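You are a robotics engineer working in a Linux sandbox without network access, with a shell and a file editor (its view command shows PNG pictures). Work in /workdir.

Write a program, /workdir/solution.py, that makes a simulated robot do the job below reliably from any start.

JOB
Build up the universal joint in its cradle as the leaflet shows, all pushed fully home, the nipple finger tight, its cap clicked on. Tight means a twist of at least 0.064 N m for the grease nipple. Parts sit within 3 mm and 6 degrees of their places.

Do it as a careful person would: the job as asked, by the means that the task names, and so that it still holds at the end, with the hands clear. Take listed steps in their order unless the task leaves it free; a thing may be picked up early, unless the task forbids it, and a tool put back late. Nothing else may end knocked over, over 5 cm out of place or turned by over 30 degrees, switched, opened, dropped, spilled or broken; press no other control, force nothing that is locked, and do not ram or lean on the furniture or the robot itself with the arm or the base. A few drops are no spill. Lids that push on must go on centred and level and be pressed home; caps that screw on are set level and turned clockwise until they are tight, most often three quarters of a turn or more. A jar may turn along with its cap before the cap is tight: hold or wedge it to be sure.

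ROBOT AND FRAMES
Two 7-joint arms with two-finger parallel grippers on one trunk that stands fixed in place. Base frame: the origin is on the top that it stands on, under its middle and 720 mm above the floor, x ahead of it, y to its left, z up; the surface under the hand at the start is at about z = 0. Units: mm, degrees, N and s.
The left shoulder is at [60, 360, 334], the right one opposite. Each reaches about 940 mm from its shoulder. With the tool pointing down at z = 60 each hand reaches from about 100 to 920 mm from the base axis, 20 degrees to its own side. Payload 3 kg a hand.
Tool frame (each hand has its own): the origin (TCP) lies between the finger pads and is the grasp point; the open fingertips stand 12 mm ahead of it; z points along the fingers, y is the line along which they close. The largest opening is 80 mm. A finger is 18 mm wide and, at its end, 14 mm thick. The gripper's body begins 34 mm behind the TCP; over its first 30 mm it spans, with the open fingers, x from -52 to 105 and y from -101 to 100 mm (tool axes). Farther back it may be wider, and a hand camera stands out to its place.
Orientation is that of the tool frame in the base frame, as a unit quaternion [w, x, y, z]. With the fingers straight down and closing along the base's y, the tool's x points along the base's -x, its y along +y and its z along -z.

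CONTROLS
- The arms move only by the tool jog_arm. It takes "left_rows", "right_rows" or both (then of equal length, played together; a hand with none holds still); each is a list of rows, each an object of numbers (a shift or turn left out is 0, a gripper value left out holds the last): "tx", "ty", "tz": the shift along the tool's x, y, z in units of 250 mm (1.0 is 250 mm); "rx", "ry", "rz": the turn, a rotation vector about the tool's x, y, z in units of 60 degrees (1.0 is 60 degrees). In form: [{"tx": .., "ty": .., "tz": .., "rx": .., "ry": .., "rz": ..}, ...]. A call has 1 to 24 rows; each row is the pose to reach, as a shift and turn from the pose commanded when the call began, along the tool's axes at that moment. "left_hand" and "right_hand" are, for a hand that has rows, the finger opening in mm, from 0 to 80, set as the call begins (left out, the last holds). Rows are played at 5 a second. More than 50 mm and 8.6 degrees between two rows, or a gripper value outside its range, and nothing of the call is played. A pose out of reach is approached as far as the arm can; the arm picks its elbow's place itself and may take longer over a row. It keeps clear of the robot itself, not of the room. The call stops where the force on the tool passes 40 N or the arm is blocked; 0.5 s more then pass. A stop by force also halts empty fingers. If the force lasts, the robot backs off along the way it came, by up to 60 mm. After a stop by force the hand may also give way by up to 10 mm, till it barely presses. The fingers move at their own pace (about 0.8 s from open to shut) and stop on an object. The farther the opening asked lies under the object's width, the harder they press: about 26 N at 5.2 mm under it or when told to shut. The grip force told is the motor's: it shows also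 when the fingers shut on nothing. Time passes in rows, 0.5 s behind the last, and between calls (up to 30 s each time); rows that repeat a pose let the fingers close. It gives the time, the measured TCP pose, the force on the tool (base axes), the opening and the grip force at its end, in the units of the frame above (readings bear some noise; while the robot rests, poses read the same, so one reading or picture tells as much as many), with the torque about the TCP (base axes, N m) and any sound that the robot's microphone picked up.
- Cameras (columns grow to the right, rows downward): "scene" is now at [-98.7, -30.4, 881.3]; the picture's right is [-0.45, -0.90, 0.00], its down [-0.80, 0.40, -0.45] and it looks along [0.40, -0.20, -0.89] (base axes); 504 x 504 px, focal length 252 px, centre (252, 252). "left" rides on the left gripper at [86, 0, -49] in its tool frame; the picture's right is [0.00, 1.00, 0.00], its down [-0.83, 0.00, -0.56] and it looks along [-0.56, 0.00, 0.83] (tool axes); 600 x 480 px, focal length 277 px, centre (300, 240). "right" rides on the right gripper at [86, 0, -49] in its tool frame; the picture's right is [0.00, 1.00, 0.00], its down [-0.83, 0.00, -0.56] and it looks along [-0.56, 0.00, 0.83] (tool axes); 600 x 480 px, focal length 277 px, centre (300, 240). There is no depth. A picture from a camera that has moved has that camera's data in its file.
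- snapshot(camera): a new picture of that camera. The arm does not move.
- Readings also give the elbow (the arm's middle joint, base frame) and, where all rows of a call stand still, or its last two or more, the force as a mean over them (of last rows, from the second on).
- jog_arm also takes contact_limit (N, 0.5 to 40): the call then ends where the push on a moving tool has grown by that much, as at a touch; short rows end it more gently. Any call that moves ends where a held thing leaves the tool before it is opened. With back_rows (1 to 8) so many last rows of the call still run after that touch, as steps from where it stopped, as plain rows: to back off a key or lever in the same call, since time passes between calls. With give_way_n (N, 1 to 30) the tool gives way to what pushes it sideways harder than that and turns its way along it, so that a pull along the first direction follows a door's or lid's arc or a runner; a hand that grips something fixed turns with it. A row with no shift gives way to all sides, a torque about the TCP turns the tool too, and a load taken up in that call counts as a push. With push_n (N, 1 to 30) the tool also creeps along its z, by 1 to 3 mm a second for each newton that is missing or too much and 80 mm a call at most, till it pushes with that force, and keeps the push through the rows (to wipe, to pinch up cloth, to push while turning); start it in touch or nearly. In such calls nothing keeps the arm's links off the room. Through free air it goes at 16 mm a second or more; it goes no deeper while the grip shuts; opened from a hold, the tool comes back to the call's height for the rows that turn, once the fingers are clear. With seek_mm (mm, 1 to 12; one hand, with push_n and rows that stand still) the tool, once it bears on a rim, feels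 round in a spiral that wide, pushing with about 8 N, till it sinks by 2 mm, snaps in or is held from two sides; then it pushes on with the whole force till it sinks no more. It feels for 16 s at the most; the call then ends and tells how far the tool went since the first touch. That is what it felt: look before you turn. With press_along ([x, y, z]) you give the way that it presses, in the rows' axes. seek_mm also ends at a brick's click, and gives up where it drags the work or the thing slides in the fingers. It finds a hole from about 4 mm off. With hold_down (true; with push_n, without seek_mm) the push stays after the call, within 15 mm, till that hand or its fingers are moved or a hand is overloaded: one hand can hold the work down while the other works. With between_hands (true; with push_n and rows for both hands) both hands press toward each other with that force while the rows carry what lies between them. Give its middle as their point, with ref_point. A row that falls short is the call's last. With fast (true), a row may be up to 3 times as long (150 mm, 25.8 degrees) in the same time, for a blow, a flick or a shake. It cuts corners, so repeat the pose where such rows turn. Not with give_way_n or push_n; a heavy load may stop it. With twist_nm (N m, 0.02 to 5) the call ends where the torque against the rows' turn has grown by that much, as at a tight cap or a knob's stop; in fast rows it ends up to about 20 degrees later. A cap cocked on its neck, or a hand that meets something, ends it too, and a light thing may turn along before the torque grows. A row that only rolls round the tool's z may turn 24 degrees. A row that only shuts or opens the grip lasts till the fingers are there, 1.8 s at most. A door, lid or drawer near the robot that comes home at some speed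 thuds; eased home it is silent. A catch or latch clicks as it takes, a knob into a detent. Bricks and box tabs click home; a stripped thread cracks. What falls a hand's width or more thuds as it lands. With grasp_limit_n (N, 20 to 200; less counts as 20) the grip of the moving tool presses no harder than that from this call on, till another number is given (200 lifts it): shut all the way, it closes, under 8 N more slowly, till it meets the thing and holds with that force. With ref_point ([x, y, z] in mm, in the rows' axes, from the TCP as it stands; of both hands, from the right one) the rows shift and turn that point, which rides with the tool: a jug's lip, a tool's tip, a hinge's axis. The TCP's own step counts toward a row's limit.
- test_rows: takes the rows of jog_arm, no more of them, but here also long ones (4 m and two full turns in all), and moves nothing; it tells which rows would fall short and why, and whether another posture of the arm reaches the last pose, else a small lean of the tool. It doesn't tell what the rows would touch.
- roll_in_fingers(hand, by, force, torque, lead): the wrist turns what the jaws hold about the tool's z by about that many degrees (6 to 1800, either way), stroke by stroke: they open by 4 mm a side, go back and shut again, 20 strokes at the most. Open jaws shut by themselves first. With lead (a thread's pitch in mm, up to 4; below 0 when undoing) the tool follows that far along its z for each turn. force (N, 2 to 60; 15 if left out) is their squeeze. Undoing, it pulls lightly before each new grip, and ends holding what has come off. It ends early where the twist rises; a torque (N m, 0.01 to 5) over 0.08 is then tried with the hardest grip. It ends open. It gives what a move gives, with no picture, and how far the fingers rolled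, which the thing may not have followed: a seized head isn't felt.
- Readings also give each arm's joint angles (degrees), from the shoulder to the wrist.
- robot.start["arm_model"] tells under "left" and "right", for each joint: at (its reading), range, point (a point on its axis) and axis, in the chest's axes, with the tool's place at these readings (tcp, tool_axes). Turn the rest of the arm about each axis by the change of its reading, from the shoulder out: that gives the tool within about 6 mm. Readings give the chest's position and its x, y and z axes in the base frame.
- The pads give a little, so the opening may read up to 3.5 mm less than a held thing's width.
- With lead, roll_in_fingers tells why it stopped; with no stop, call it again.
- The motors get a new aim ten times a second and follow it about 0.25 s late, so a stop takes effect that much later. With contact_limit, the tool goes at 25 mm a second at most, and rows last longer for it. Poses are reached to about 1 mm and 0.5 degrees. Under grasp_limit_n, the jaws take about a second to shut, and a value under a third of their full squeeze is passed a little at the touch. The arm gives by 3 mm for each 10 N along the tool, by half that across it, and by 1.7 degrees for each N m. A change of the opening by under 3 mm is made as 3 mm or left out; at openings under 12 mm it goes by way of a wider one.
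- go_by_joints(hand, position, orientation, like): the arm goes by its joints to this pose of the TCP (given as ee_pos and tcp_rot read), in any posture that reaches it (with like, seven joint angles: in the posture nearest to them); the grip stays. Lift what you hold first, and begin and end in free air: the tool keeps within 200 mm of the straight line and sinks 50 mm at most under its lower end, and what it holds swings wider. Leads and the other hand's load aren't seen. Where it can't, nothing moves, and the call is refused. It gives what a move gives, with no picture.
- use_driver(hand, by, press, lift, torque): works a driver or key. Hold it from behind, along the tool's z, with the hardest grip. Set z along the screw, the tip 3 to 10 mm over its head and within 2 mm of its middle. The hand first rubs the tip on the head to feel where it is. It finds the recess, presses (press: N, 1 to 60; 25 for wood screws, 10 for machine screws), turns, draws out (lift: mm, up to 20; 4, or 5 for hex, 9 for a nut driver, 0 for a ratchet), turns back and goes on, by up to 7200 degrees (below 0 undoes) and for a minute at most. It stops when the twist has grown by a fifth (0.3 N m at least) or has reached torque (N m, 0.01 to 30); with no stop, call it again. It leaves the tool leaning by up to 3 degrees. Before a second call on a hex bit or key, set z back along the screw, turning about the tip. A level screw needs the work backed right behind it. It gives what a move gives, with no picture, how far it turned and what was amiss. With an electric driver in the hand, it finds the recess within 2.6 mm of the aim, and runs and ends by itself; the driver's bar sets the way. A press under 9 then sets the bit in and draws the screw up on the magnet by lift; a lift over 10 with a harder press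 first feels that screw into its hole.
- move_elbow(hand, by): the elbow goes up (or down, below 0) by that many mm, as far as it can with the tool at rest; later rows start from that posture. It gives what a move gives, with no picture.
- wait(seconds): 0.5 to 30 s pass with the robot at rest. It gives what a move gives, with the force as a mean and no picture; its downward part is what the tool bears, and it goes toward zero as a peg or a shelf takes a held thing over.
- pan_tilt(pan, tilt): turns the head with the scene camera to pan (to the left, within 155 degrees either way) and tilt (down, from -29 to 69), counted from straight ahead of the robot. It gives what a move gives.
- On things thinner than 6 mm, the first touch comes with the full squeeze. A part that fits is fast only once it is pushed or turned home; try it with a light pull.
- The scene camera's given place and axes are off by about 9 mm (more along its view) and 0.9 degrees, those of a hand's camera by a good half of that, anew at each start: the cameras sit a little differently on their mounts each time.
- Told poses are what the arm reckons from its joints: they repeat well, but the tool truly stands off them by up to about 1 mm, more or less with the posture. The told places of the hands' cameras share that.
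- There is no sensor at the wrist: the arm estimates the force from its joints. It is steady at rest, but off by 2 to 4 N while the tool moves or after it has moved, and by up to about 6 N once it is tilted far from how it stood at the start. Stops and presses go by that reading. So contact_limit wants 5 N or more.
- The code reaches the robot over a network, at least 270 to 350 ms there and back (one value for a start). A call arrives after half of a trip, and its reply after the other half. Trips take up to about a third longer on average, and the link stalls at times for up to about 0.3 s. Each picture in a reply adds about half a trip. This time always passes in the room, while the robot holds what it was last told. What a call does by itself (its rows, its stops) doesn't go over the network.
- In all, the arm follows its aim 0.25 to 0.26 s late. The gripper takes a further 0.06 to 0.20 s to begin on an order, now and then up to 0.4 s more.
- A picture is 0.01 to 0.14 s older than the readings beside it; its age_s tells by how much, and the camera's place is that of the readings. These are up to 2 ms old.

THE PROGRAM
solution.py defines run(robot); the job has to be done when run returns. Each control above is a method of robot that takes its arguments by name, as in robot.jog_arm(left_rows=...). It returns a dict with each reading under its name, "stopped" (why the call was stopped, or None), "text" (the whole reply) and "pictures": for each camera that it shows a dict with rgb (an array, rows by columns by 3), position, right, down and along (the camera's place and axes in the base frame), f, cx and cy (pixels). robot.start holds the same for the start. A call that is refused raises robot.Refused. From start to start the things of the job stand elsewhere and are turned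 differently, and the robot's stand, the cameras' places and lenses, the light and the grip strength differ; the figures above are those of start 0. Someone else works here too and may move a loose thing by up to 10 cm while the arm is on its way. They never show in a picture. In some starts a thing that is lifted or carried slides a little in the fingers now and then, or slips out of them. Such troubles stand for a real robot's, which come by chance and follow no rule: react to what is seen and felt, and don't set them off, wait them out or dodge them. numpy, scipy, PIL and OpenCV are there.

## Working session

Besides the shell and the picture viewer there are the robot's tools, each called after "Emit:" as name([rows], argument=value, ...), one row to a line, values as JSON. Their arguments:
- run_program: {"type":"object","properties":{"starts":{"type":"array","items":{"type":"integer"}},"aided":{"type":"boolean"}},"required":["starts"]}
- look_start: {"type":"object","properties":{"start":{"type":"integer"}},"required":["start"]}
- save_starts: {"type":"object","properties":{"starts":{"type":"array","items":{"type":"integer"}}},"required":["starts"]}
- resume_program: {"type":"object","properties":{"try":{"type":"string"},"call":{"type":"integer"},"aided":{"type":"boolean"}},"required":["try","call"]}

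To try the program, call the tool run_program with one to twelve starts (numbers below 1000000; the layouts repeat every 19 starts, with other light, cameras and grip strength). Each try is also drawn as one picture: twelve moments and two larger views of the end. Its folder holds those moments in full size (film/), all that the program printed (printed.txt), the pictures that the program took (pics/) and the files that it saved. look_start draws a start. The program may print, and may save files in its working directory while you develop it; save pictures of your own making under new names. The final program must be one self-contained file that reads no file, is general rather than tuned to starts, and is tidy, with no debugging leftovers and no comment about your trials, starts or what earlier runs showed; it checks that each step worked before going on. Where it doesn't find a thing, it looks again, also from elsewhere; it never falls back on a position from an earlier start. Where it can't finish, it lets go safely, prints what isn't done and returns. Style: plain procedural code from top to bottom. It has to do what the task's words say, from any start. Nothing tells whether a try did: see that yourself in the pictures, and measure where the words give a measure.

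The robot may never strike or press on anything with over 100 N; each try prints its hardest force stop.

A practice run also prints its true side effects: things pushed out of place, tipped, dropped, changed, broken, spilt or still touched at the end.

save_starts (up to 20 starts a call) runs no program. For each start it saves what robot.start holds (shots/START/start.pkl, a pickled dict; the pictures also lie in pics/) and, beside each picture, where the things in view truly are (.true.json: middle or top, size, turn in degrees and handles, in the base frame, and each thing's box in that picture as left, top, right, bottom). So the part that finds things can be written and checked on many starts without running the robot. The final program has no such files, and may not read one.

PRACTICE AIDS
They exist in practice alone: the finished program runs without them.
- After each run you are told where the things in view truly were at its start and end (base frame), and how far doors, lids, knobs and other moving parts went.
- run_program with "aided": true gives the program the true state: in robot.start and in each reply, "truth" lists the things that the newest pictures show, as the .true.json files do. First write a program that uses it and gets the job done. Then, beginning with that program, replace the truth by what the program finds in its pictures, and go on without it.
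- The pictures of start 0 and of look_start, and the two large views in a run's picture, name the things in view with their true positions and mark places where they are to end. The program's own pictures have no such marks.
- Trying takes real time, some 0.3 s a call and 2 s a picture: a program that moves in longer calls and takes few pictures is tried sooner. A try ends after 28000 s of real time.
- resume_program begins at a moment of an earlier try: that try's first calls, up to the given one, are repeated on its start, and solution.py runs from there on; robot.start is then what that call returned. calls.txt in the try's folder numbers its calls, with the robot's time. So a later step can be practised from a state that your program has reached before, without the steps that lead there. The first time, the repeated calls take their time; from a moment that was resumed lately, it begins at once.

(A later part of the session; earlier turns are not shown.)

Emit:
run_program(starts=[3,4,2,10], aided=true)

```text
start 3: the program ran to its end; ended at 392 s after 167 calls; force stops 0; side effects: none; picture: runs/022_start3/film.png
truly, at the start (base frame, mm): 
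truly, at the end (base frame, mm): dust ring middle [255.0, -37.0, 33.0], turned -90.0 degrees; rubber seal middle [255.0, 43.0, 33.0], turned -90.0 degrees; needle cup middle [274.0, -187.0, 94.0], turned 90.0 degrees; dust ring middle [313.0, -37.0, 33.0], turned -90.0 degrees; rubber seal middle [313.0, 43.0, 33.0], turned -90.0 degrees; needle cup middle [265.0, -415.0, 34.0], turned -90.0 degrees; dust ring middle [371.0, -37.0, 33.0], turned -90.0 degrees; rubber seal middle [371.0, 43.0, 33.0], turned -90.0 degrees; needle cup middle [350.0, -335.0, 34.0], turned -90.0 degrees; dust ring middle [297.0, -186.0, 94.0], turned 90.0 degrees; rubber seal middle [291.0, -186.0, 94.0], turned 90.0 degrees; needle cup middle [350.0, -415.0, 34.0], turned -90.0 degrees; grease nipple middle [330.0, -186.0, 117.0], turned 68.0 degrees; dust cap middle [330.0, -186.0, 127.0], turned 172.0 degrees; wing nut middle [350.0, 341.0, 157.0], turned -90.0 degrees; copper washer middle [350.0, 341.0, 143.0], turned -90.0 degrees
12.7 43.9 J [68, 54, 8, 83, 23, 52, -122]   
   jog l 359.3 [188.1, -315.7, 129.3] e [1.0, 0.1, 2.2, 0.2] F [-0.9, -1.9, -3.4] op 12.7 43.9 J [36, 56, 49, 87, -17, 59, -97]   
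STEP cap [0. 0. 1.] [0. 0. 1.] left 359.3 calls 150
   begin left merit 0.78 at [ 338.4 -185.5  153.1] z [-0.42 -0.01 -0.91] x [ 0.91  0.01 -0.42]
   goq l 361.9 [421.5, -285.2, 251.3] e [-0.1, 0.2, -0.1, 0.2] F [-2.3, -0.7, -1.9] op 12.7 43.6 J [38, 38, 26, 81, 2, 58, -121] 1  
   goq l 364.2 [355.4, -185.8, 188.8] e [0.0, -0.6, -0.5, 0.3] F [-0.1, -0.2, -2.7] op 12.7 44.2 J [51, 29, 5, 98, 20, 68, -133] 3  
   held v39 cap [-0.24 -0.06 -0.11] [ 0.1 -0.2 -0.1]  0.83
   cross v39 [ 330.89 -185.71   94.63] [-0.02 -0.04  0.47] 0.86
   jog l 368.4 [338.6, -186.1, 153.5] e [0.3, -0.5, 0.5, 0.1] F [1.6, -0.3, -2.6] op 12.7 44.3 J [52, 31, 6, 101, 20, 63, -133]   
   cross v40 [ 331.01 -185.6    94.52] [-0.01 -0.09  0.42] 0.82
   held v40 cap [ 0.23 -0.06 -0.17] [ 0.  -0.3 -0. ]  0.82
   jog l 374.8 [338.1, -185.7, 139.0] e [0.1, -0.1, 5.2, 0.2] F [0.0, 0.3, 0.3] op 12.5 43.8 J [52, 32, 7, 102, 20, 61, -134]  {'heard': 'snap'} stopped in row 22 (left hand): the force on the tool changed by as muc
   taken to 33.19 snap
   jog l 377.6 [363.0, -184.8, 193.5] e [-0.1, 0.6, -0.1, 0.2] F [0.0, -0.8, -1.3] op 23.6 0.1 J [50, 29, 7, 97, 18, 68, -133]   
   cross v41 [ 331.05 -185.9    94.68] [-0.01 -0.02  0.39] 0.87
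   seated v41 cap [0. 0. 1.] 33.26 tilt 0.1 0.83
   begin left merit 0.96 at [ 297.2 -135.5  193.2] z [ 0.28 -0.48 -0.83] x [ 0.41 -0.72  0.56]
   goq l 381.1 [461.2, -217.9, 322.2] e [0.2, -0.3, 0.2, 0.3] F [-0.7, 0.2, -2.5] op 23.6 0.0 J [59, 15, -4, 112, 7, 19, -159] 3  
   goq l 383.1 [297.2, -135.7, 193.2] e [-0.0, -0.2, 0.0, 0.3] F [-0.2, -1.7, -1.8] op 23.6 0.1 J [86, 9, -20, 147, 5, -10, -178] 1  
   cross v42 [ 331.1  -185.58   94.27] [-0.02  0.    0.36] 0.87
   seated v42 cup [-1. -0. -0.] 55.33 tilt 1.1 0.89
   goq l 386.3 [441.4, -42.5, 235.9] e [0.5, 0.5, -0.1, 0.4] F [-0.1, -0.6, -1.0] op 23.6 0.1 J [63, 2, -16, 142, 4, 12, -136] 0  
   goq l 388.3 [536.7, 104.0, 294.2] e [0.2, 0.0, 0.4, 0.2] F [-1.7, -1.8, -3.1] op 23.6 0.0 J [38, -5, -10, 136, 2, 33, -94] 0  
   goq l 390.3 [560.0, 278.0, 361.2] e [0.4, -0.1, 0.1, 0.5] F [-0.3, -0.1, -1.1] op 23.6 0.0 J [15, -13, -6, 130, 1, 54, -52] 0  
   goq l 392.3 [502.6, 438.2, 432.6] e [-0.3, -0.1, 0.2, 0.1] F [2.8, -0.8, -1.7] op 23.6 0.0 J [-10, -20, 0, 125, 0, 75, -10] 0  
The universal joint is built up.
END 392.3 calls 167

start 4: the program ran to its end; ended at 255 s after 134 calls; force stops 0; side effects: none; picture: runs/022_start4/film.png
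truly, at the start (base frame, mm): rubber seal middle [205.0, -107.0, 33.0], turned -90.0 degrees; dust ring middle [263.0, -187.0, 33.0], turned -90.0 degrees; rubber seal middle [263.0, -107.0, 33.0], turned -90.0 degrees; dust ring middle [321.0, -187.0, 33.0], turned -90.0 degrees; rubber seal middle [321.0, -107.0, 33.0], turned -90.0 degrees; needle cup middle [300.0, -485.0, 34.0], turned -90.0 degrees; dust ring middle [379.0, -187.0, 33.0], turned -90.0 degrees; rubber seal middle [379.0, -107.0, 33.0], turned -90.0 degrees; needle cup middle [300.0, -565.0, 34.0], turned -90.0 degrees; grease nipple middle [385.0, -486.0, 33.0], turned -90.0 degrees; new filter element middle [370.0, 16.0, 50.0], turned -90.0 degrees; lorry joint cross middle [280.0, -336.0, 94.0], turned -90.0 degrees; wing nut middle [300.0, 191.0, 157.0], turned -90.0 degrees; copper washer middle [300.0, 191.0, 143.0], turned -90.0 degrees; filter cover middle [300.0, 191.0, 106.0], turned -90.0 degrees; pebble middle [604.0, -116.0, 4.0], turned -71.0 degrees
truly, at the end (base frame, mm): dust ring middle [238.0, -168.0, 33.0], turned -91.0 degrees; rubber seal middle [239.0, -88.0, 32.0], turned -91.0 degrees; needle cup middle [245.0, -464.0, 34.0], turned -91.0 degrees; dust ring middle [296.0, -169.0, 33.0], turned -91.0 degrees; rubber seal middle [297.0, -89.0, 32.0], turned -91.0 degrees; needle cup middle [244.0, -544.0, 34.0], turned -91.0 degrees; dust ring middle [354.0, -170.0, 33.0], turned -91.0 degrees; rubber seal middle [356.0, -91.0, 33.0], turned -91.0 degrees; needle cup middle [330.0, -465.0, 34.0], turned -91.0 degrees; dust ring middle [279.0, -317.0, 94.0], turned 90.0 degrees; rubber seal middle [430.0, -82.0, 25.0], turned -73.0 degrees; needle cup middle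 [329.0, -545.0, 34.0], turned -91.0 degrees; grease nipple middle [415.0, -470.0, 33.0], turned -92.0 degrees; dust cap middle [312.0, -239.0, 22.0], turned 97.0 degrees; ball stud middle [544.0, 462.0, 16.0], turned to -0.0 degrees (shut 0.0, open 22.0); ball joint middle [580.0, 447.0, 14.0], turned 122.0 degrees
truly, parts that move: ball stud turns from 0 (shut) to 22 (open) degrees: -0 at the start, -0 to -0 on the way, -0 at the end
F [0.4, -0.4, -1.2] op 18.0 0.3 J [87, 45, -33, 107, 18, 47, -45]   stopped in row 15 (left hand): the force on the tool changed by as muc
   jog l 220.5 [412.3, -127.9, 96.8] e [0.0, 0.7, 1.3, 0.3] F [-0.6, 0.2, -2.3] op 18.0 0.0 J [88, 40, -35, 106, 15, 53, -42]   
STEP seal [-1. -0. -0.] [-1. -0. -0.] kit 220.5 calls 117
   begin left merit 0.29 at [ 414.  -110.3   37.5] z [ 0.03 -0.   -1.  ] x [ 0.  1. -0.]
   goq l 222.4 [412.0, -109.9, 97.5] e [-0.1, 0.3, -0.0, 0.3] F [1.7, -0.6, -3.1] op 18.0 0.1 J [90, 33, -37, 119, 31, 36, -57] 3  
   resting v26 seal [414.94 -87.58  32.5 ] [ 0.7   1.15 -0.02] [1.   0.   0.02] 0.49
   jog l 227.1 [415.4, -108.9, 38.0] e [0.5, 0.3, 0.5, 0.1] F [0.2, -0.8, 0.8] op 18.0 0.0 J [85, 40, -30, 116, 36, 32, -60]   
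   jog l 228.7 [414.7, -109.3, 37.9] e [-0.2, -0.1, 0.4, 0.1] F [-1.6, -1.5, 2.0] op 0.0 34.5 J [85, 40, -30, 116, 36, 32, -60]   
   jog l 231.5 [413.1, -108.5, 97.8] e [-0.6, 0.6, 0.3, 0.1] F [0.1, 0.3, -2.3] op 18.0 0.0 J [89, 33, -36, 118, 30, 37, -57]   
STEP seal [-1. -0. -0.] [-1. -0. -0.] kit 231.5 calls 123
   begin left merit 0.29 at [ 414.8 -107.1   42.9] z [ 0.02 -0.26 -0.97] x [ 0.    0.97 -0.26]
   goq l 233.3 [531.9, -150.3, 227.1] e [1.1, 0.8, -0.0, 0.3] F [0.2, -0.9, -1.4] op 18.0 0.1 J [68, 25, -21, 112, 33, 21, -68] 1  
   goq l 234.8 [412.8, -91.0, 100.7] e [-0.8, 0.5, -0.2, 0.5] F [0.0, -0.4, -0.6] op 18.0 0.0 J [65, 24, -11, 128, 41, 19, -72] 0  
   resting v27 seal [414.94 -86.23  32.46] [-0.    1.35 -0.04] [ 1.   -0.    0.01] 0.36
STEP seal [-1. -0. -0.] [-1. -0. -0.] None 234.8 calls 127
   begin left merit 0.96 at [ 282.8 -255.4  311. ] z [ 0.28 -0.48 -0.83] x [ 0.41 -0.72  0.56]
   goq l 239.6 [282.5, -255.5, 311.5] e [-0.3, -0.1, 0.5, 0.2] F [1.5, 0.4, -2.1] op 18.0 0.0 J [77, 9, -7, 123, -16, 15, -156] 4  
   kit [ 313.58 -317.02   94.55] [-0.08  0.11 -0.64] [0.74]
   goq l 248.3 [466.5, -105.6, 342.3] e [0.1, 0.3, -0.1, 0.2] F [0.8, -1.3, -2.5] op 18.0 0.0 J [66, 2, -17, 124, -12, 30, -120] 11  
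   goq l 251.0 [562.0, 87.4, 372.3] e [-0.3, -0.9, -0.3, 0.1] F [0.6, -1.4, -1.7] op 18.0 0.1 J [36, -6, -6, 124, -9, 45, -82] 2  
   goq l 252.8 [568.4, 281.0, 403.0] e [-0.1, -1.0, 0.4, 0.2] F [0.9, -2.1, -1.9] op 18.0 0.1 J [12, -13, -2, 125, -4, 60, -46] 0  
   goq l 254.7 [503.4, 437.5, 432.3] e [0.2, -0.6, -0.2, 0.3] F [1.3, -2.8, -1.2] op 18.0 0.1 J [-9, -20, -1, 125, 0, 75, -9] 1  
Not finished: a seal could not be fitted, and the steps after it are left undone.
END 254.7 calls 134

start 2: the program ran to its end; ended at 117 s after 60 calls; force stops 0; side effects: none; picture: runs/022_start2/film.png
truly, at the start (base frame, mm): needle cup middle [215.0, -435.0, 34.0], turned -90.0 degrees; dust ring middle [263.0, -137.0, 33.0], turned -90.0 degrees; rubber seal middle [263.0, -57.0, 33.0], turned -90.0 degrees; needle cup middle [215.0, -515.0, 34.0], turned -90.0 degrees; dust ring middle [321.0, -137.0, 33.0], turned -90.0 degrees; needle cup middle [300.0, -435.0, 34.0], turned -90.0 degrees; dust ring middle [379.0, -137.0, 33.0], turned -90.0 degrees; rubber seal middle [379.0, -57.0, 33.0], turned -90.0 degrees; needle cup middle [300.0, -515.0, 34.0], turned -90.0 degrees; grease nipple middle [385.0, -436.0, 33.0], turned -90.0 degrees; dust cap middle [340.0, -260.0, 22.0], turned 93.0 degrees; leaflet middle [750.0, -69.0, 133.0], turned -94.0 degrees; lorry joint cross middle [280.0, -286.0, 94.0], turned -90.0 degrees; pebble middle [605.0, -66.0, 4.0], turned -71.0 degrees; pebble middle [600.0, -127.0, 5.0], turned 53.0 degrees; new filter element middle [370.0, 66.0, 50.0], turned -90.0 degrees
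truly, at the end (base frame, mm): dust ring middle [242.0, -119.0, 33.0], turned -91.0 degrees; rubber seal middle [243.0, -38.0, 32.0], turned -91.0 degrees; needle cup middle [249.0, -414.0, 34.0], turned -91.0 degrees; dust ring middle [300.0, -118.0, 33.0], turned -91.0 degrees; rubber seal middle [301.0, -39.0, 33.0], turned -91.0 degrees; needle cup middle [248.0, -494.0, 34.0], turned -91.0 degrees; dust ring middle [358.0, -119.0, 33.0], turned -91.0 degrees; rubber seal middle [359.0, -39.0, 33.0], turned -91.0 degrees; needle cup middle [334.0, -415.0, 34.0], turned -91.0 degrees; dust ring middle [450.0, -271.0, 18.0], turned 75.0 degrees; rubber seal middle [417.0, -39.0, 33.0], turned -91.0 degrees; needle cup middle [333.0, -495.0, 34.0], turned -91.0 degrees; grease nipple middle [419.0, -419.0, 33.0], turned -91.0 degrees; dust cap middle [375.0, -243.0, 22.0], turned 92.0 degrees; wing nut middle [300.0, 241.0, 157.0], turned -90.0 degrees; copper washer middle [300.0, 241.0, 143.0], turned -90.0 degrees
truly, parts that move: ball stud turns from 0 (shut) to 22 (open) degrees: -0 at the start, -0 to -0 on the way, -0 at the end
  share dust ring 
 [[1.13 1.24 1.3  1.25]
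 [1.13 1.25 1.3  1.25]
 [1.05 1.12 1.16 1.14]
 [1.11 1.26 1.29 1.24]]
STEP dust ring [-1. -0. -0.] None kit 79.5 calls 45
   begin left merit 1.13 at [ 414.9 -137.6   38.1] z [-0. -0. -1.] x [ 0.01  1.   -0.  ]
   goq l 87.9 [415.0, -137.5, 98.2] e [0.0, 0.1, 0.1, 0.3] F [0.3, -1.1, 0.7] op 75.8 0.1 J [54, 30, 0, 114, 0, 36, -36] 1  
   resting v13 dust ring [ 416.01 -117.69   33.17] [ 0.96 -1.73  0.04] [ 1.    0.   -0.01] 0.67
   jog l 92.5 [415.8, -138.9, 38.0] e [-0.3, 0.4, -0.2, 0.2] F [-1.6, -0.5, 0.0] op 17.8 0.0 J [54, 38, 1, 112, 0, 31, -36]   
   jog l 94.3 [416.3, -138.8, 38.3] e [0.2, 0.5, 0.1, 0.4] F [1.1, -0.7, -0.3] op 4.8 20.0 J [54, 38, 1, 112, 0, 31, -36]   
   jog l 96.5 [416.5, -138.8, 147.2] e [-1.0, 0.5, -1.0, 0.1] F [-0.4, -0.3, 0.9] op 4.8 20.0 J [52, 25, 2, 113, 0, 42, -36]   
STEP dust ring [-1. -0. -0.] [-1. -0. -0.] left 96.5 calls 51
   begin left merit 0.91 at [ 244.6 -245.    98.9] z [-0.01  0.   -1.  ] x [ 0.01 -1.   -0.  ]
   goq l 99.7 [433.5, -254.3, 259.9] e [-0.5, -0.4, -0.6, 0.3] F [-0.8, -1.9, -0.6] op 4.8 19.9 J [42, 27, 19, 99, -14, 39, -125] 0  
The dust ring has slipped out of the fingers.
   goq l 101.1 [408.8, -256.5, 240.3] e [164.0, -11.3, 101.4, 68.4] F [-2.0, -1.8, 0.4] op 0.0 15.7 J [40, 28, 23, 101, -14, 38, -134] 48 {'heard': 'thud', 'stopped (left hand)': 'the held thing left the tool; the commanded pose is now the measured one'} stopped (left hand): the held thing left the tool; the commanded pose 
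STEP dust ring [-1. -0. -0.] [-1. -0. -0.] None 101.1 calls 53
   begin left merit 0.92 at [ 253.9 -234.4  316.1] z [ 0.48 -0.28 -0.83] x [ 0.72 -0.41  0.56]
   goq l 103.4 [253.7, -234.4, 315.8] e [-0.2, 0.0, -0.3, 0.2] F [0.3, -1.0, -1.1] op 0.0 15.7 J [52, 6, 23, 121, -46, 37, -101] 0  
   kit [ 316.25 -264.8    94.19] [-0.    0.02 -0.22] [0.74]
   goq l 111.2 [444.2, -88.7, 349.2] e [-1.0, -1.1, 0.1, 0.2] F [-1.8, -0.1, 1.1] op 0.0 15.1 J [41, 0, 14, 122, -35, 47, -78] 4  
   goq l 112.7 [543.8, 104.2, 379.2] e [-0.3, -0.2, 0.1, 0.2] F [-1.4, 0.8, -0.4] op 0.0 15.3 J [21, -7, 12, 123, -23, 56, -56] 0  
   goq l 114.3 [554.0, 290.3, 405.7] e [-0.6, -0.5, -0.2, 0.1] F [0.4, -0.5, 0.7] op 0.0 15.8 J [6, -14, 6, 124, -12, 66, -33] 0  
   goq l 116.7 [502.8, 438.3, 432.5] e [-0.1, 0.2, -0.1, 0.2] F [-1.0, -1.4, 0.2] op 0.0 15.4 J [-10, -20, 0, 125, 0, 75, -10] 0  
Not finished: a dust ring could not be fitted, and the steps after it are left undone.
END 116.7 calls 60

start 10: the program ran to its end; ended at 439 s after 191 calls; force stops 0; side effects: none; picture: runs/022_start10/film.png
truly, at the start (base frame, mm): needle cup middle [265.0, -385.0, 34.0], turned -90.0 degrees; dust ring middle [371.0, -87.0, 33.0], turned -90.0 degrees; rubber seal middle [371.0, -7.0, 33.0], turned -90.0 degrees; needle cup middle [350.0, -385.0, 34.0], turned -90.0 degrees; dust ring middle [429.0, -87.0, 33.0], turned -90.0 degrees; rubber seal middle [429.0, -7.0, 33.0], turned -90.0 degrees; needle cup middle [350.0, -465.0, 34.0], turned -90.0 degrees; grease nipple middle [435.0, -386.0, 33.0], turned -90.0 degrees; dust cap middle [499.0, -458.0, 7.0], turned -71.0 degrees; new filter element middle [420.0, 116.0, 50.0], turned -90.0 degrees; wing nut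 middle [350.0, 291.0, 157.0], turned -90.0 degrees; filter cover middle [350.0, 291.0, 106.0], turned -90.0 degrees; lorry joint cross middle [330.0, -236.0, 94.0], turned -90.0 degrees; pebble middle [655.0, -16.0, 4.0], turned -71.0 degrees; scrap tin middle [290.0, 116.0, 33.0], turned -90.0 degrees; pebble middle [650.0, -77.0, 5.0], turned 53.0 degrees
truly, at the end (base frame, mm): dust ring middle [255.0, -87.0, 33.0], turned -90.0 degrees; rubber seal middle [255.0, -7.0, 33.0], turned -90.0 degrees; needle cup middle [274.0, -235.0, 94.0], turned 88.0 degrees; dust ring middle [313.0, -87.0, 33.0], turned -90.0 degrees; rubber seal middle [313.0, -7.0, 33.0], turned -90.0 degrees; needle cup middle [265.0, -465.0, 34.0], turned -90.0 degrees; dust ring middle [296.0, -235.0, 94.0], turned 89.0 degrees; rubber seal middle [291.0, -235.0, 94.0], turned 89.0 degrees; needle cup middle [350.0, -385.0, 34.0], turned -90.0 degrees; dust ring middle [429.0, -87.0, 33.0], turned -90.0 degrees; rubber seal middle [429.0, -7.0, 33.0], turned -90.0 degrees; needle cup middle [350.0, -465.0, 34.0], turned -90.0 degrees; grease nipple middle [330.0, -236.0, 117.0], turned 89.0 degrees; dust cap middle [330.0, -236.0, 127.0], turned -41.0 degrees; wing nut middle [350.0, 291.0, 157.0], turned -90.0 degrees; copper washer middle [350.0, 291.0, 143.0], turned -90.0 degrees
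oq r 405.3 [531.3, -455.6, 71.0] e [-0.3, -0.6, 0.2, 0.2] F [1.7, 0.9, -0.5] op 25.2 0.1 J [-3, 27, -7, 122, -2, 56, -9] 0  
   resting v41 cap [ 498.83 -458.24    6.92] [-1.39 -3.2  -0.04] [-0. -0.  1.] 0.89
   jog r 410.0 [504.6, -458.6, 17.2] e [-0.2, -0.3, 0.7, 0.3] F [0.4, 0.0, 1.6] op 25.2 0.0 J [-4, 31, -7, 126, -1, 47, -10]   
   jog r 411.6 [504.6, -458.6, 17.2] e [-0.2, -0.3, 0.7, 0.3] F [0.7, 0.1, 1.7] op 12.5 34.3 J [-4, 31, -7, 126, -1, 47, -10]   
   jog r 414.6 [504.0, -458.4, 126.4] e [-0.3, 0.2, -0.0, 0.3] F [0.7, 0.9, 0.2] op 12.5 33.8 J [-3, 16, -8, 128, -3, 60, -9]   
STEP cap [0. 0. 1.] [0. 0. 1.] right 414.6 calls 177
   begin right merit 0.79 at [ 335.7 -232.1  150.7] z [-0.37 -0.21 -0.91] x [-0.79 -0.44  0.42]
   goq r 416.1 [447.2, -310.4, 165.3] e [-0.2, 0.7, 0.3, 0.4] F [-0.9, 0.6, -1.4] op 12.5 34.3 J [6, 3, 2, 140, -1, 62, -7] 0  
   goq r 417.4 [350.3, -223.4, 186.7] e [-0.1, 0.4, -0.3, 0.3] F [2.9, 0.0, 0.2] op 12.5 34.2 J [15, -11, 11, 152, 0, 64, -4] 0  
   held v42 cap [-0.1  -0.    0.26] [0.  0.4 0. ]  0.84
   cross v42 [ 329.7  -236.27   93.87] [-0.01 -0.02 -1.33] 0.8
   jog r 421.8 [335.1, -234.0, 151.2] e [0.4, -0.5, -0.2, 0.2] F [1.1, -1.4, 0.1] op 12.5 33.9 J [15, -8, 11, 156, 0, 56, -4]   
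   cross v43 [ 330.08 -236.2    93.72] [-0.02 -0.04 -1.36] 0.8
   held v43 cap [-0.17  0.    0.16] [0.  0.3 0. ]  0.82
   jog r 428.1 [335.6, -233.1, 137.3] e [0.6, 0.4, 4.8, 0.6] F [1.6, -1.0, 2.3] op 12.5 33.8 J [15, -6, 11, 156, 0, 54, -4]  {'heard': 'snap'} stopped in row 22 (right hand): the force on the tool changed by as mu
   taken to 32.81 snap
   jog r 430.9 [357.0, -221.2, 191.7] e [-0.6, -0.3, -0.1, 0.7] F [-0.6, 0.1, 0.6] op 23.5 0.0 J [15, -11, 11, 151, 0, 64, -4]   
   cross v44 [ 330.13 -236.16   93.59] [-0.01 -0.02 -1.35] 0.8
   seated v44 cap [0. 0. 1.] 33.85 tilt 0.2 0.85
   begin right merit 0.95 at [ 380.3 -263.5  192.2] z [-0.48  0.28 -0.83] x [-0.72  0.41  0.56]
   goq r 434.3 [381.0, -263.3, 191.9] e [0.7, 0.2, -0.3, 0.2] F [0.5, 0.6, 1.5] op 23.5 0.1 J [28, -7, -21, 148, 19, 67, 26] 1  
   cross v45 [ 330.11 -235.88   94.14] [ 0.01 -0.01 -1.22] 0.86
   seated v45 cup [-1. -0. -0.] 55.91 tilt 0.6 0.83
   goq r 436.9 [409.7, -259.7, 428.2] e [0.1, -0.7, 0.1, 0.4] F [0.2, -0.9, 0.5] op 23.5 0.0 J [22, -26, -11, 129, 9, 91, 13] 0  
   goq r 438.5 [288.4, -299.1, 645.6] e [0.3, -0.3, -0.2, 0.4] F [0.0, 0.1, 0.8] op 23.5 0.1 J [15, -45, 0, 110, 0, 115, 0] 0  
The universal joint is built up.
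END 438.5 calls 191
```

```bash
cd /workdir; cut -c1-210 runs/022_start4/printed.txt | grep -v "goq" | sed -n 18,140p
```

```text
   kit [ 279.61 -334.75   94.54] [-0.07  0.09  0.01] [0.83, 0.63]
   spot_cap [(0.118, [385.0, -487.0, 23.0], True), (0.098, [199.0, -192.0, 23.0], True), (0.071, [259.0, -192.0, 22.0], True), (0.058, [379.0, -187.0, 22.0], True), (0.056, [199.0, -167.0, 22.0], True), (0.049,
   spot_cap [(0.112, [390.0, -495.0, 23.0], True), (0.108, [282.0, -257.0, 22.0], False), (0.107, [382.0, -197.0, 22.0], True), (0.071, [262.0, -175.0, 22.0], True), (0.071, [204.0, -197.0, 23.0], True), (0.066
   begin left merit 0.87 at [ 255.2 -336.7   98.5] z [-0. -0. -1.] x [ 1.  0. -0.]
   cross v9 [ 281.5  -335.85   94.63] [-0.02  0.    0.12] 0.66
   jog l 52.9 [255.8, -335.9, 98.2] e [-0.1, 0.0, 0.1, 0.2] F [2.7, -0.2, -0.1] op 75.6 0.1 J [52, 52, 29, 82, -28, 54, -91]   
   jog l 57.1 [295.6, -337.2, 98.7] e [-10.3, -1.4, 0.6, 0.8] F [-17.0, -0.9, 2.3] op 75.9 0.5 J [51, 54, 29, 77, -27, 56, -96]   
   jog l 59.4 [299.2, -334.0, 157.2] e [9.6, 1.8, -0.9, 1.0] F [-0.1, -0.8, -2.1] op 75.6 0.1 J [49, 48, 30, 78, -26, 60, -95]   
   begin left merit 0.96 at [ 282.5 -273.5  310.7] z [ 0.28 -0.48 -0.83] x [ 0.41 -0.72  0.56]
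   kit [ 312.72 -335.61   94.55] [-0.07  0.1   0.17] [0.66]
   begin left merit 0.87 at [ 315.  -363.3   98.2] z [-0. -0. -1.] x [-0.01 -1.    0.  ]
   cross v11 [ 315.21 -337.47   94.97] [-0.01 -0.02 -0.84] 0.81
   jog l 75.7 [315.0, -363.0, 98.3] e [0.2, 0.1, -0.2, 0.1] F [0.5, -2.2, -0.2] op 75.6 0.0 J [50, 62, 34, 64, -34, 63, -186]   
   jog l 78.7 [313.7, -336.9, 100.2] e [-1.6, -4.8, 1.7, 0.8] F [1.8, -17.6, -1.1] op 75.6 0.1 J [46, 57, 35, 76, -35, 57, -184]   
   jog l 81.2 [315.1, -342.5, 158.2] e [0.0, 0.5, -0.3, 0.1] F [1.8, -2.3, -1.7] op 75.6 0.0 J [46, 53, 37, 72, -32, 64, -186]   
   begin left merit 0.96 at [ 284.8 -257.1  311. ] z [ 0.28 -0.48 -0.83] x [ 0.41 -0.72  0.56]
   kit [ 312.17 -315.66   94.54] [-0.07  0.1  -0.04] [0.66]
   share dust ring 
 [[0.38 1.24 1.27 1.22]
 [0.37 1.24 1.26 1.21]
 [0.37 1.14 1.17 1.14]
 [0.36 1.26 1.25 1.2 ]]
STEP dust ring [-1. -0. -0.] None kit 85.2 calls 47
   begin left merit 0.37 at [ 411.2 -186.4   43.6] z [-0.   -0.26 -0.97] x [ 0.    0.97 -0.26]
   resting v13 dust ring [ 415.39 -171.19   33.12] [ 4.23 -4.39 -0.05] [ 1.   -0.03 -0.02] 0.65
   jog l 99.3 [414.8, -190.4, 44.0] e [-0.2, 0.3, 0.4, 0.2] F [1.9, -1.2, 0.6] op 17.7 0.1 J [73, 42, -16, 107, 47, 27, -71]   
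   jog l 100.9 [415.0, -190.3, 44.0] e [-0.0, 0.4, 0.4, 0.1] F [4.1, -1.1, 0.0] op 4.5 44.1 J [73, 42, -16, 107, 47, 27, -71]   
   jog l 103.1 [417.3, -190.9, 153.3] e [0.0, -0.1, -0.2, 0.1] F [0.5, -0.8, -2.7] op 4.5 43.8 J [78, 30, -24, 110, 38, 36, -63]   
STEP dust ring [-1. -0. -0.] [-1. -0. -0.] left 103.1 calls 53
   begin left merit 0.30 at [ 244.  -294.6   94.8] z [-0.   -0.26 -0.97] x [-0.01 -0.97  0.26]
   held v14 dust ring 1 [-0.01  0.   -0.01] 0.0 [0.1  0.09]
   held v14 dust ring 223 [-1.14  0.   -0.11] 1.0 [0.2  0.09]
   cross v14 [ 314.22 -317.39   94.57] [-0.   -0.02 -0.83] 0.65
   jog l 112.3 [243.5, -294.2, 98.7] e [-0.1, 1.3, 4.1, 0.3] F [0.9, -0.9, -0.2] op 4.5 43.9 J [61, 37, 13, 108, -7, 22, -194]  {'left hand out of reach, approached as far as the arm can': "row 11 (row 11: the 
   jog l 113.3 [243.5, -294.2, 98.8] e [-0.1, 1.3, 4.2, 0.3] F [0.8, -0.8, -0.3] op 4.5 44.0 J [61, 37, 13, 108, -7, 22, -194]  {'left hand out of reach, approached as far as the arm can': "row 1 (row 1: the ar
   jog l 114.4 [243.5, -294.2, 98.8] e [-0.1, 1.3, 4.2, 0.3] F [0.9, -0.8, -0.3] op 4.5 43.7 J [61, 37, 13, 108, -7, 22, -194]  {'left hand out of reach, approached as far as the arm can': "row 1 (row 1: the ar
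   cross v15 [ 315.09 -316.56   93.94] [ 0.04  0.   -0.54] 0.62
   held v15 dust ring 1 [-0.  0. -0.] 1.0 [0.2 0.1]
   jog l 118.6 [249.2, -293.7, 98.1] e [-12.1, 1.5, 4.1, 0.3] F [0.1, -1.2, -0.3] op 4.5 44.4 J [60, 37, 14, 108, -8, 21, -194]   stopped in row 14 (left hand): the force on the tool changed by as muc
   taken to 66.23 
   jog l 119.8 [244.9, -294.5, 95.8] e [0.6, 0.5, 1.8, 0.5] F [1.9, -1.7, -2.3] op 4.5 44.0 J [61, 37, 13, 108, -8, 21, -193]   
   jog l 121.6 [245.0, -279.0, 152.8] e [0.6, 0.5, 0.9, 0.4] F [0.6, -0.8, -1.7] op 4.5 43.7 J [58, 29, 16, 112, -7, 26, -194]   
STEP dust ring [-1. -0. -0.] [-1. -0. -0.] left 121.6 calls 64
   begin left merit 0.18 at [ 244.3 -295.8   99.4] z [ 0.  0. -1.] x [-0.01 -1.   -0.  ]
   stroke refused [  75.   36.   -0.   96.    0.   48. -196.] left hand would fall short: row 2 (row 2: the arm would meet the robot's body; short by 17.0 mm and 0.0 degrees; another posture of the arm reaches 
   begin left merit 0.05 at [ 244.3 -295.7   88.6] z [-0.   -0.5  -0.87] x [-0.01 -0.87  0.5 ]
   held v16 dust ring 1 [ 0.03 -0.    0.02] 1.0 [0.21 0.09]
   cross v16 [ 315.42 -317.62   94.84] [ 0.   -0.04 -0.69] 0.71
   jog l 132.3 [245.1, -296.6, 89.9] e [0.4, -0.0, 0.5, 0.3] F [-0.6, -0.1, -0.1] op 4.5 44.2 J [50, 41, 21, 114, -27, 0, -182]   
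   cross v17 [ 315.37 -318.06   94.96] [-0.01  0.01 -0.73] 0.66
   held v17 dust ring 1 [-0.01  0.   -0.01] 1.0 [0.21 0.09]
   jog l 137.7 [261.6, -296.8, 89.5] e [-0.1, 0.4, -0.1, 0.1] F [-0.1, -0.9, -1.7] op 4.5 44.3 J [47, 42, 23, 113, -27, 1, -183]   
   taken to 54.1 
   jog l 140.6 [261.7, -266.5, 141.9] e [-0.3, 0.7, 0.3, 0.3] F [0.5, -0.8, -2.0] op 12.3 0.1 J [38, 33, 30, 121, -27, 3, -184]   
   cross v18 [ 315.22 -317.58   94.72] [-0.03 -0.05 -0.28] 0.76
   seated v18 dust ring [-1. -0. -0.] 53.47 tilt 0.9 0.92
STEP dust ring [-1. -0. -0.] [-1. -0. -0.] cross 140.6 calls 76
   begin left merit 0.89 at [ 244.1 -317.2   98.2] z [ 0. -0. -1.] x [ 1. -0.  0.]
   cross v19 [ 315.14 -316.92   94.52] [-0.01 -0.03 -0.32] 0.8
   jog l 149.8 [244.0, -315.7, 98.2] e [-0.0, 0.8, 0.2, 0.2] F [0.8, -1.7, 0.2] op 26.4 0.1 J [48, 49, 33, 89, -32, 52, -88]   
   jog l 154.4 [270.2, -316.7, 97.7] e [-2.6, -0.0, -0.3, 0.1] F [-5.0, -0.5, -0.5] op 26.4 0.0 J [47, 51, 33, 86, -32, 53, -91]   
   pushed to 33.84 [-5.  -0.5 -0.5]
   jog l 156.8 [266.2, -316.0, 158.7] e [0.0, 0.6, 0.7, 0.2] F [1.8, -2.6, -1.3] op 26.4 0.1 J [45, 45, 36, 87, -29, 57, -91]   
   cross v20 [ 315.17 -317.16   94.28] [-0.04  0.02 -0.46] 0.72
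   seated v20 dust ring [-1. -0. -0.] 32.61 tilt 0.3 0.77
   begin left merit 0.93 at [ 288.5 -262.6  200.3] z [ 0.28 -0.48 -0.83] x [ 0.41 -0.72  0.56]
   cross v21 [ 315.62 -317.6    95.72] [-0.01  0.   -0.39] 0.79
   seated v21 dust ring [-1. -0. -0.] 32.96 tilt 0.6 0.88
   share seal 
 [[0.41 1.23 1.26 1.17]
 [0.39 1.24 1.25 1.17]
 [0.38 1.24 1.25 1.16]
 [0.38 1.26 1.24 1.15]]
STEP seal [-1. -0. -0.] None kit 160.2 calls 87
   begin left merit 0.39 at [ 412.2 -108.5   37.6] z [-0. -0. -1.] x [ 0.  1. -0.]
   resting v22 seal [411.33 -86.87  32.58] [-0.86  0.04  0.01] [1.   0.01 0.03] 0.65
   jog l 170.6 [411.4, -108.3, 37.5] e [0.0, 0.2, -0.1, 0.2] F [1.7, -0.5, 0.1] op 18.3 0.0 J [84, 40, -29, 117, 34, 31, -58]   
   jog l 172.2 [414.2, -107.8, 38.5] e [2.8, 0.7, 0.9, 0.2] F [8.4, -0.9, -0.5] op 5.7 43.8 J [84, 40, -29, 117, 34, 31, -58]   
   jog l 174.5 [408.5, -107.9, 147.4] e [0.1, 0.6, -0.2, 0.2] F [1.3, -1.6, -1.1] op 5.7 43.7 J [93, 27, -40, 120, 24, 41, -52]   
STEP seal [-1. -0. -0.] [-1. -0. -0.] left 174.5 calls 94
   begin left merit 0.30 at [ 244.8 -295.4   95.9] z [-0.   -0.26 -0.97] x [-0.01 -0.97  0.26]
   held v23 seal 1 [-0.1   0.   -0.08] 0.11 [-0.07 -0.07]
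   held v23 seal 223 [ 0.11 -0.   -1.41] 0.0 [-0.07 -0.07]
   held v23 seal 983 [-4.45 -0.    0.55] 0.88 [ 0.42 -0.07]
   cross v23 [ 313.39 -317.69   94.94] [-0.06 -0.05 -0.03] 0.66
   jog l 183.3 [242.5, -296.4, 109.9] e [0.1, 3.6, 13.2, 0.3] F [-1.4, 2.0, 3.7] op 5.4 44.1 J [61, 36, 13, 108, -7, 23, -194]  {'left hand out of reach, approached as far as the arm can': "row 8 (row 8: the ar
   jog l 185.2 [243.0, -281.5, 166.1] e [0.2, -0.7, -1.7, 0.1] F [-1.3, -2.2, -0.9] op 5.4 44.4 J [58, 28, 16, 112, -5, 27, -195]   
STEP seal [-1. -0. -0.] [-1. -0. -0.] left 185.2 calls 100
   begin left merit 0.82 at [ 408.9 -101.3   43. ] z [ 0.03 -0.26 -0.97] x [-0.    0.97 -0.26]
   jog l 195.2 [409.0, -98.6, 52.7] e [0.1, 2.7, 9.7, 0.2] F [1.1, -1.3, -0.1] op 5.4 43.7 J [62, 31, -7, 125, 45, 14, -75]   stopped in row 19 (left hand): the force on the tool changed by as muc
   jog l 198.0 [406.8, -82.2, 110.3] e [-0.3, 1.1, -0.4, 0.0] F [0.1, -2.9, -1.2] op 11.4 0.0 J [66, 21, -12, 131, 38, 18, -69]   
STEP seal [-1. -0. -0.] [-1. -0. -0.] kit 198.0 calls 105
   begin left merit 0.31 at [ 408.9 -103.1   47.7] z [ 0.03 -0.5  -0.87] x [ 0.01  0.87 -0.5 ]
   resting v24 seal [410.54 -95.35  32.52] [ 1.44 -8.39 -0.06] [ 1.   -0.01  0.04] 0.68
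   jog l 205.4 [409.1, -111.3, 47.4] e [-0.7, 0.2, -0.3, 0.3] F [-1.3, 0.6, -0.7] op 17.4 0.1 J [42, 34, 16, 120, 86, 7, -123]   
   jog l 207.0 [409.2, -111.4, 47.7] e [-0.6, 0.1, 0.0, 0.3] F [-0.3, 0.2, 0.2] op 0.0 34.1 J [42, 34, 16, 120, 86, 7, -123]   
   jog l 210.0 [407.6, -80.6, 99.3] e [-0.1, 0.8, -0.2, 0.3] F [-0.1, -1.2, -0.9] op 18.0 0.1 J [41, 23, 14, 130, 80, 11, -115]   
STEP seal [-1. -0. -0.] [-1. -0. -0.] kit 210.0 calls 111
   begin left merit 0.26 at [ 410.4 -117.5   31.8] z [ 0.04  0.26 -0.97] x [-0.    0.97  0.26]
   resting v25 seal [414.24 -88.73  32.52] [ 3.7   6.62 -0.  ] [ 1.   -0.    0.03] 0.74
   jog l 218.7 [414.3, -113.0, 37.6] e [0.1, -2.1, 5.8, 0.3] F [0.4, -0.4, -1.2] op 18.0 0.3 J [87, 45, -33, 107, 18, 47, -45]   stopped in row 15 (left hand): the force on the tool changed by as muc
   jog l 220.5 [412.3, -127.9, 96.8] e [0.0, 0.7, 1.3, 0.3] F [-0.6, 0.2, -2.3] op 18.0 0.0 J [88, 40, -35, 106, 15, 53, -42]   
STEP seal [-1. -0. -0.] [-1. -0. -0.] kit 220.5 calls 117
   begin left merit 0.29 at [ 414.  -110.3   37.5] z [ 0.03 -0.   -1.  ] x [ 0.  1. -0.]
   resting v26 seal [414.94 -87.58  32.5 ] [ 0.7   1.15 -0.02] [1.   0.   0.02] 0.49
   jog l 227.1 [415.4, -108.9, 38.0] e [0.5, 0.3, 0.5, 0.1] F [0.2, -0.8, 0.8] op 18.0 0.0 J [85, 40, -30, 116, 36, 32, -60]   
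   jog l 228.7 [414.7, -109.3, 37.9] e [-0.2, -0.1, 0.4, 0.1] F [-1.6, -1.5, 2.0] op 0.0 34.5 J [85, 40, -30, 116, 36, 32, -60]   
   jog l 231.5 [413.1, -108.5, 97.8] e [-0.6, 0.6, 0.3, 0.1] F [0.1, 0.3, -2.3] op 18.0 0.0 J [89, 33, -36, 118, 30, 37, -57]   
STEP seal [-1. -0. -0.] [-1. -0. -0.] kit 231.5 calls 123
   begin left merit 0.29 at [ 414.8 -107.1   42.9] z [ 0.02 -0.26 -0.97] x [ 0.    0.97 -0.26]
   resting v27 seal [414.94 -86.23  32.46] [-0.    1.35 -0.04] [ 1.   -0.    0.01] 0.36
STEP seal [-1. -0. -0.] [-1. -0. -0.] None 234.8 calls 127
   begin left merit 0.96 at [ 282.8 -255.4  311. ] z [ 0.28 -0.48 -0.83] x [ 0.41 -0.72  0.56]
   kit [ 313.58 -317.02   94.55] [-0.08  0.11 -0.64] [0.74]
Not finished: a seal could not be fitted, and the steps after it are left undone.
END 254.7 calls 134
```

```bash
cd /workdir; cat dev/show.py
```

```text
# show.py run cols size n1 n2 ... [full] [gam=] : views of a run with what was fitted
import sys,pickle,numpy as np,cv2,glob
run=glob.glob('/workdir/runs/%03d_*'%int(sys.argv[1]))[0]; cols=int(sys.argv[2]); size=int(sys.argv[3])
marks={}
try:
    with open(run+'/marks.pkl','rb') as f:
        while True:
            n,u=pickle.load(f); marks.setdefault(n,[]).append(u)
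except (EOFError,FileNotFoundError): pass
full=False; gam=.75; ims=[]; bare=False; last=False
for a in sys.argv[4:]:
    if a=='full': full=True; continue
    if a=='zoom': full=False; continue
    if a=='bare': bare=True; continue
    if a=='last': last=True; continue
    if a.startswith('gam='): gam=float(a[4:]); continue
    for n in (range(int(a.split('-')[0]),int(a.split('-')[1])+1) if '-' in a else [int(a)]):
        v,_=pickle.load(open(f'{run}/v{n:03d}.pkl','rb')); im=(255*(v['image'][:,:,::-1]/255.)**gam).astype(np.uint8)
        U=marks.get(n,[]); box=np.array([0,0,im.shape[1],im.shape[0]],float)
        if U and not full:
            A=np.vstack(U[-1:] if last else U); c=(A.min(0)+A.max(0))/2; r=max((A.max(0)-A.min(0)).max()/2*1.15,30); box=np.r_[c-r,c+r]
        sc=size/(box[2]-box[0]); M=np.array([[sc,0,-box[0]*sc],[0,sc,-box[1]*sc]])
        im=cv2.warpAffine(im,M,(size,round((box[3]-box[1])*sc)),flags=cv2.INTER_CUBIC if sc>.8 else cv2.INTER_AREA)
        for u,col in zip([] if bare else U,((0,255,0),(255,0,255),(255,255,0),(0,128,255))*3):
            for x,y in (u-box[:2])*sc: cv2.circle(im,(int(x*8),int(y*8)),6,col,-1,cv2.LINE_AA,3)
        cv2.putText(im,str(n),(3,14),0,.5,(0,255,255),1); ims.append(im)
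H=max(i.shape[0] for i in ims);W=max(i.shape[1] for i in ims); M=np.zeros(((len(ims)+cols-1)//cols*H,cols*W,3),np.uint8)
for k,i in enumerate(ims): M[k//cols*H:k//cols*H+i.shape[0],k%cols*W:k%cols*W+i.shape[1]]=i
cv2.imwrite('/workdir/m1.png',M)
```

```bash
cd /workdir; sed -i "s#^run=glob.glob.*#a=sys.argv[1].split(':'); run=glob.glob('/workdir/runs/%03d_start%s'%(int(a[0]),a[1] if len(a)>1 else '*'))[0]; cols=int(sys.argv[2]); size=int(sys.argv[3])#" dev/show.py; python3 dev/show.py 22:4 4 400 13 22 23 24 25 26 27 full 12
```

```text
(no output)
```

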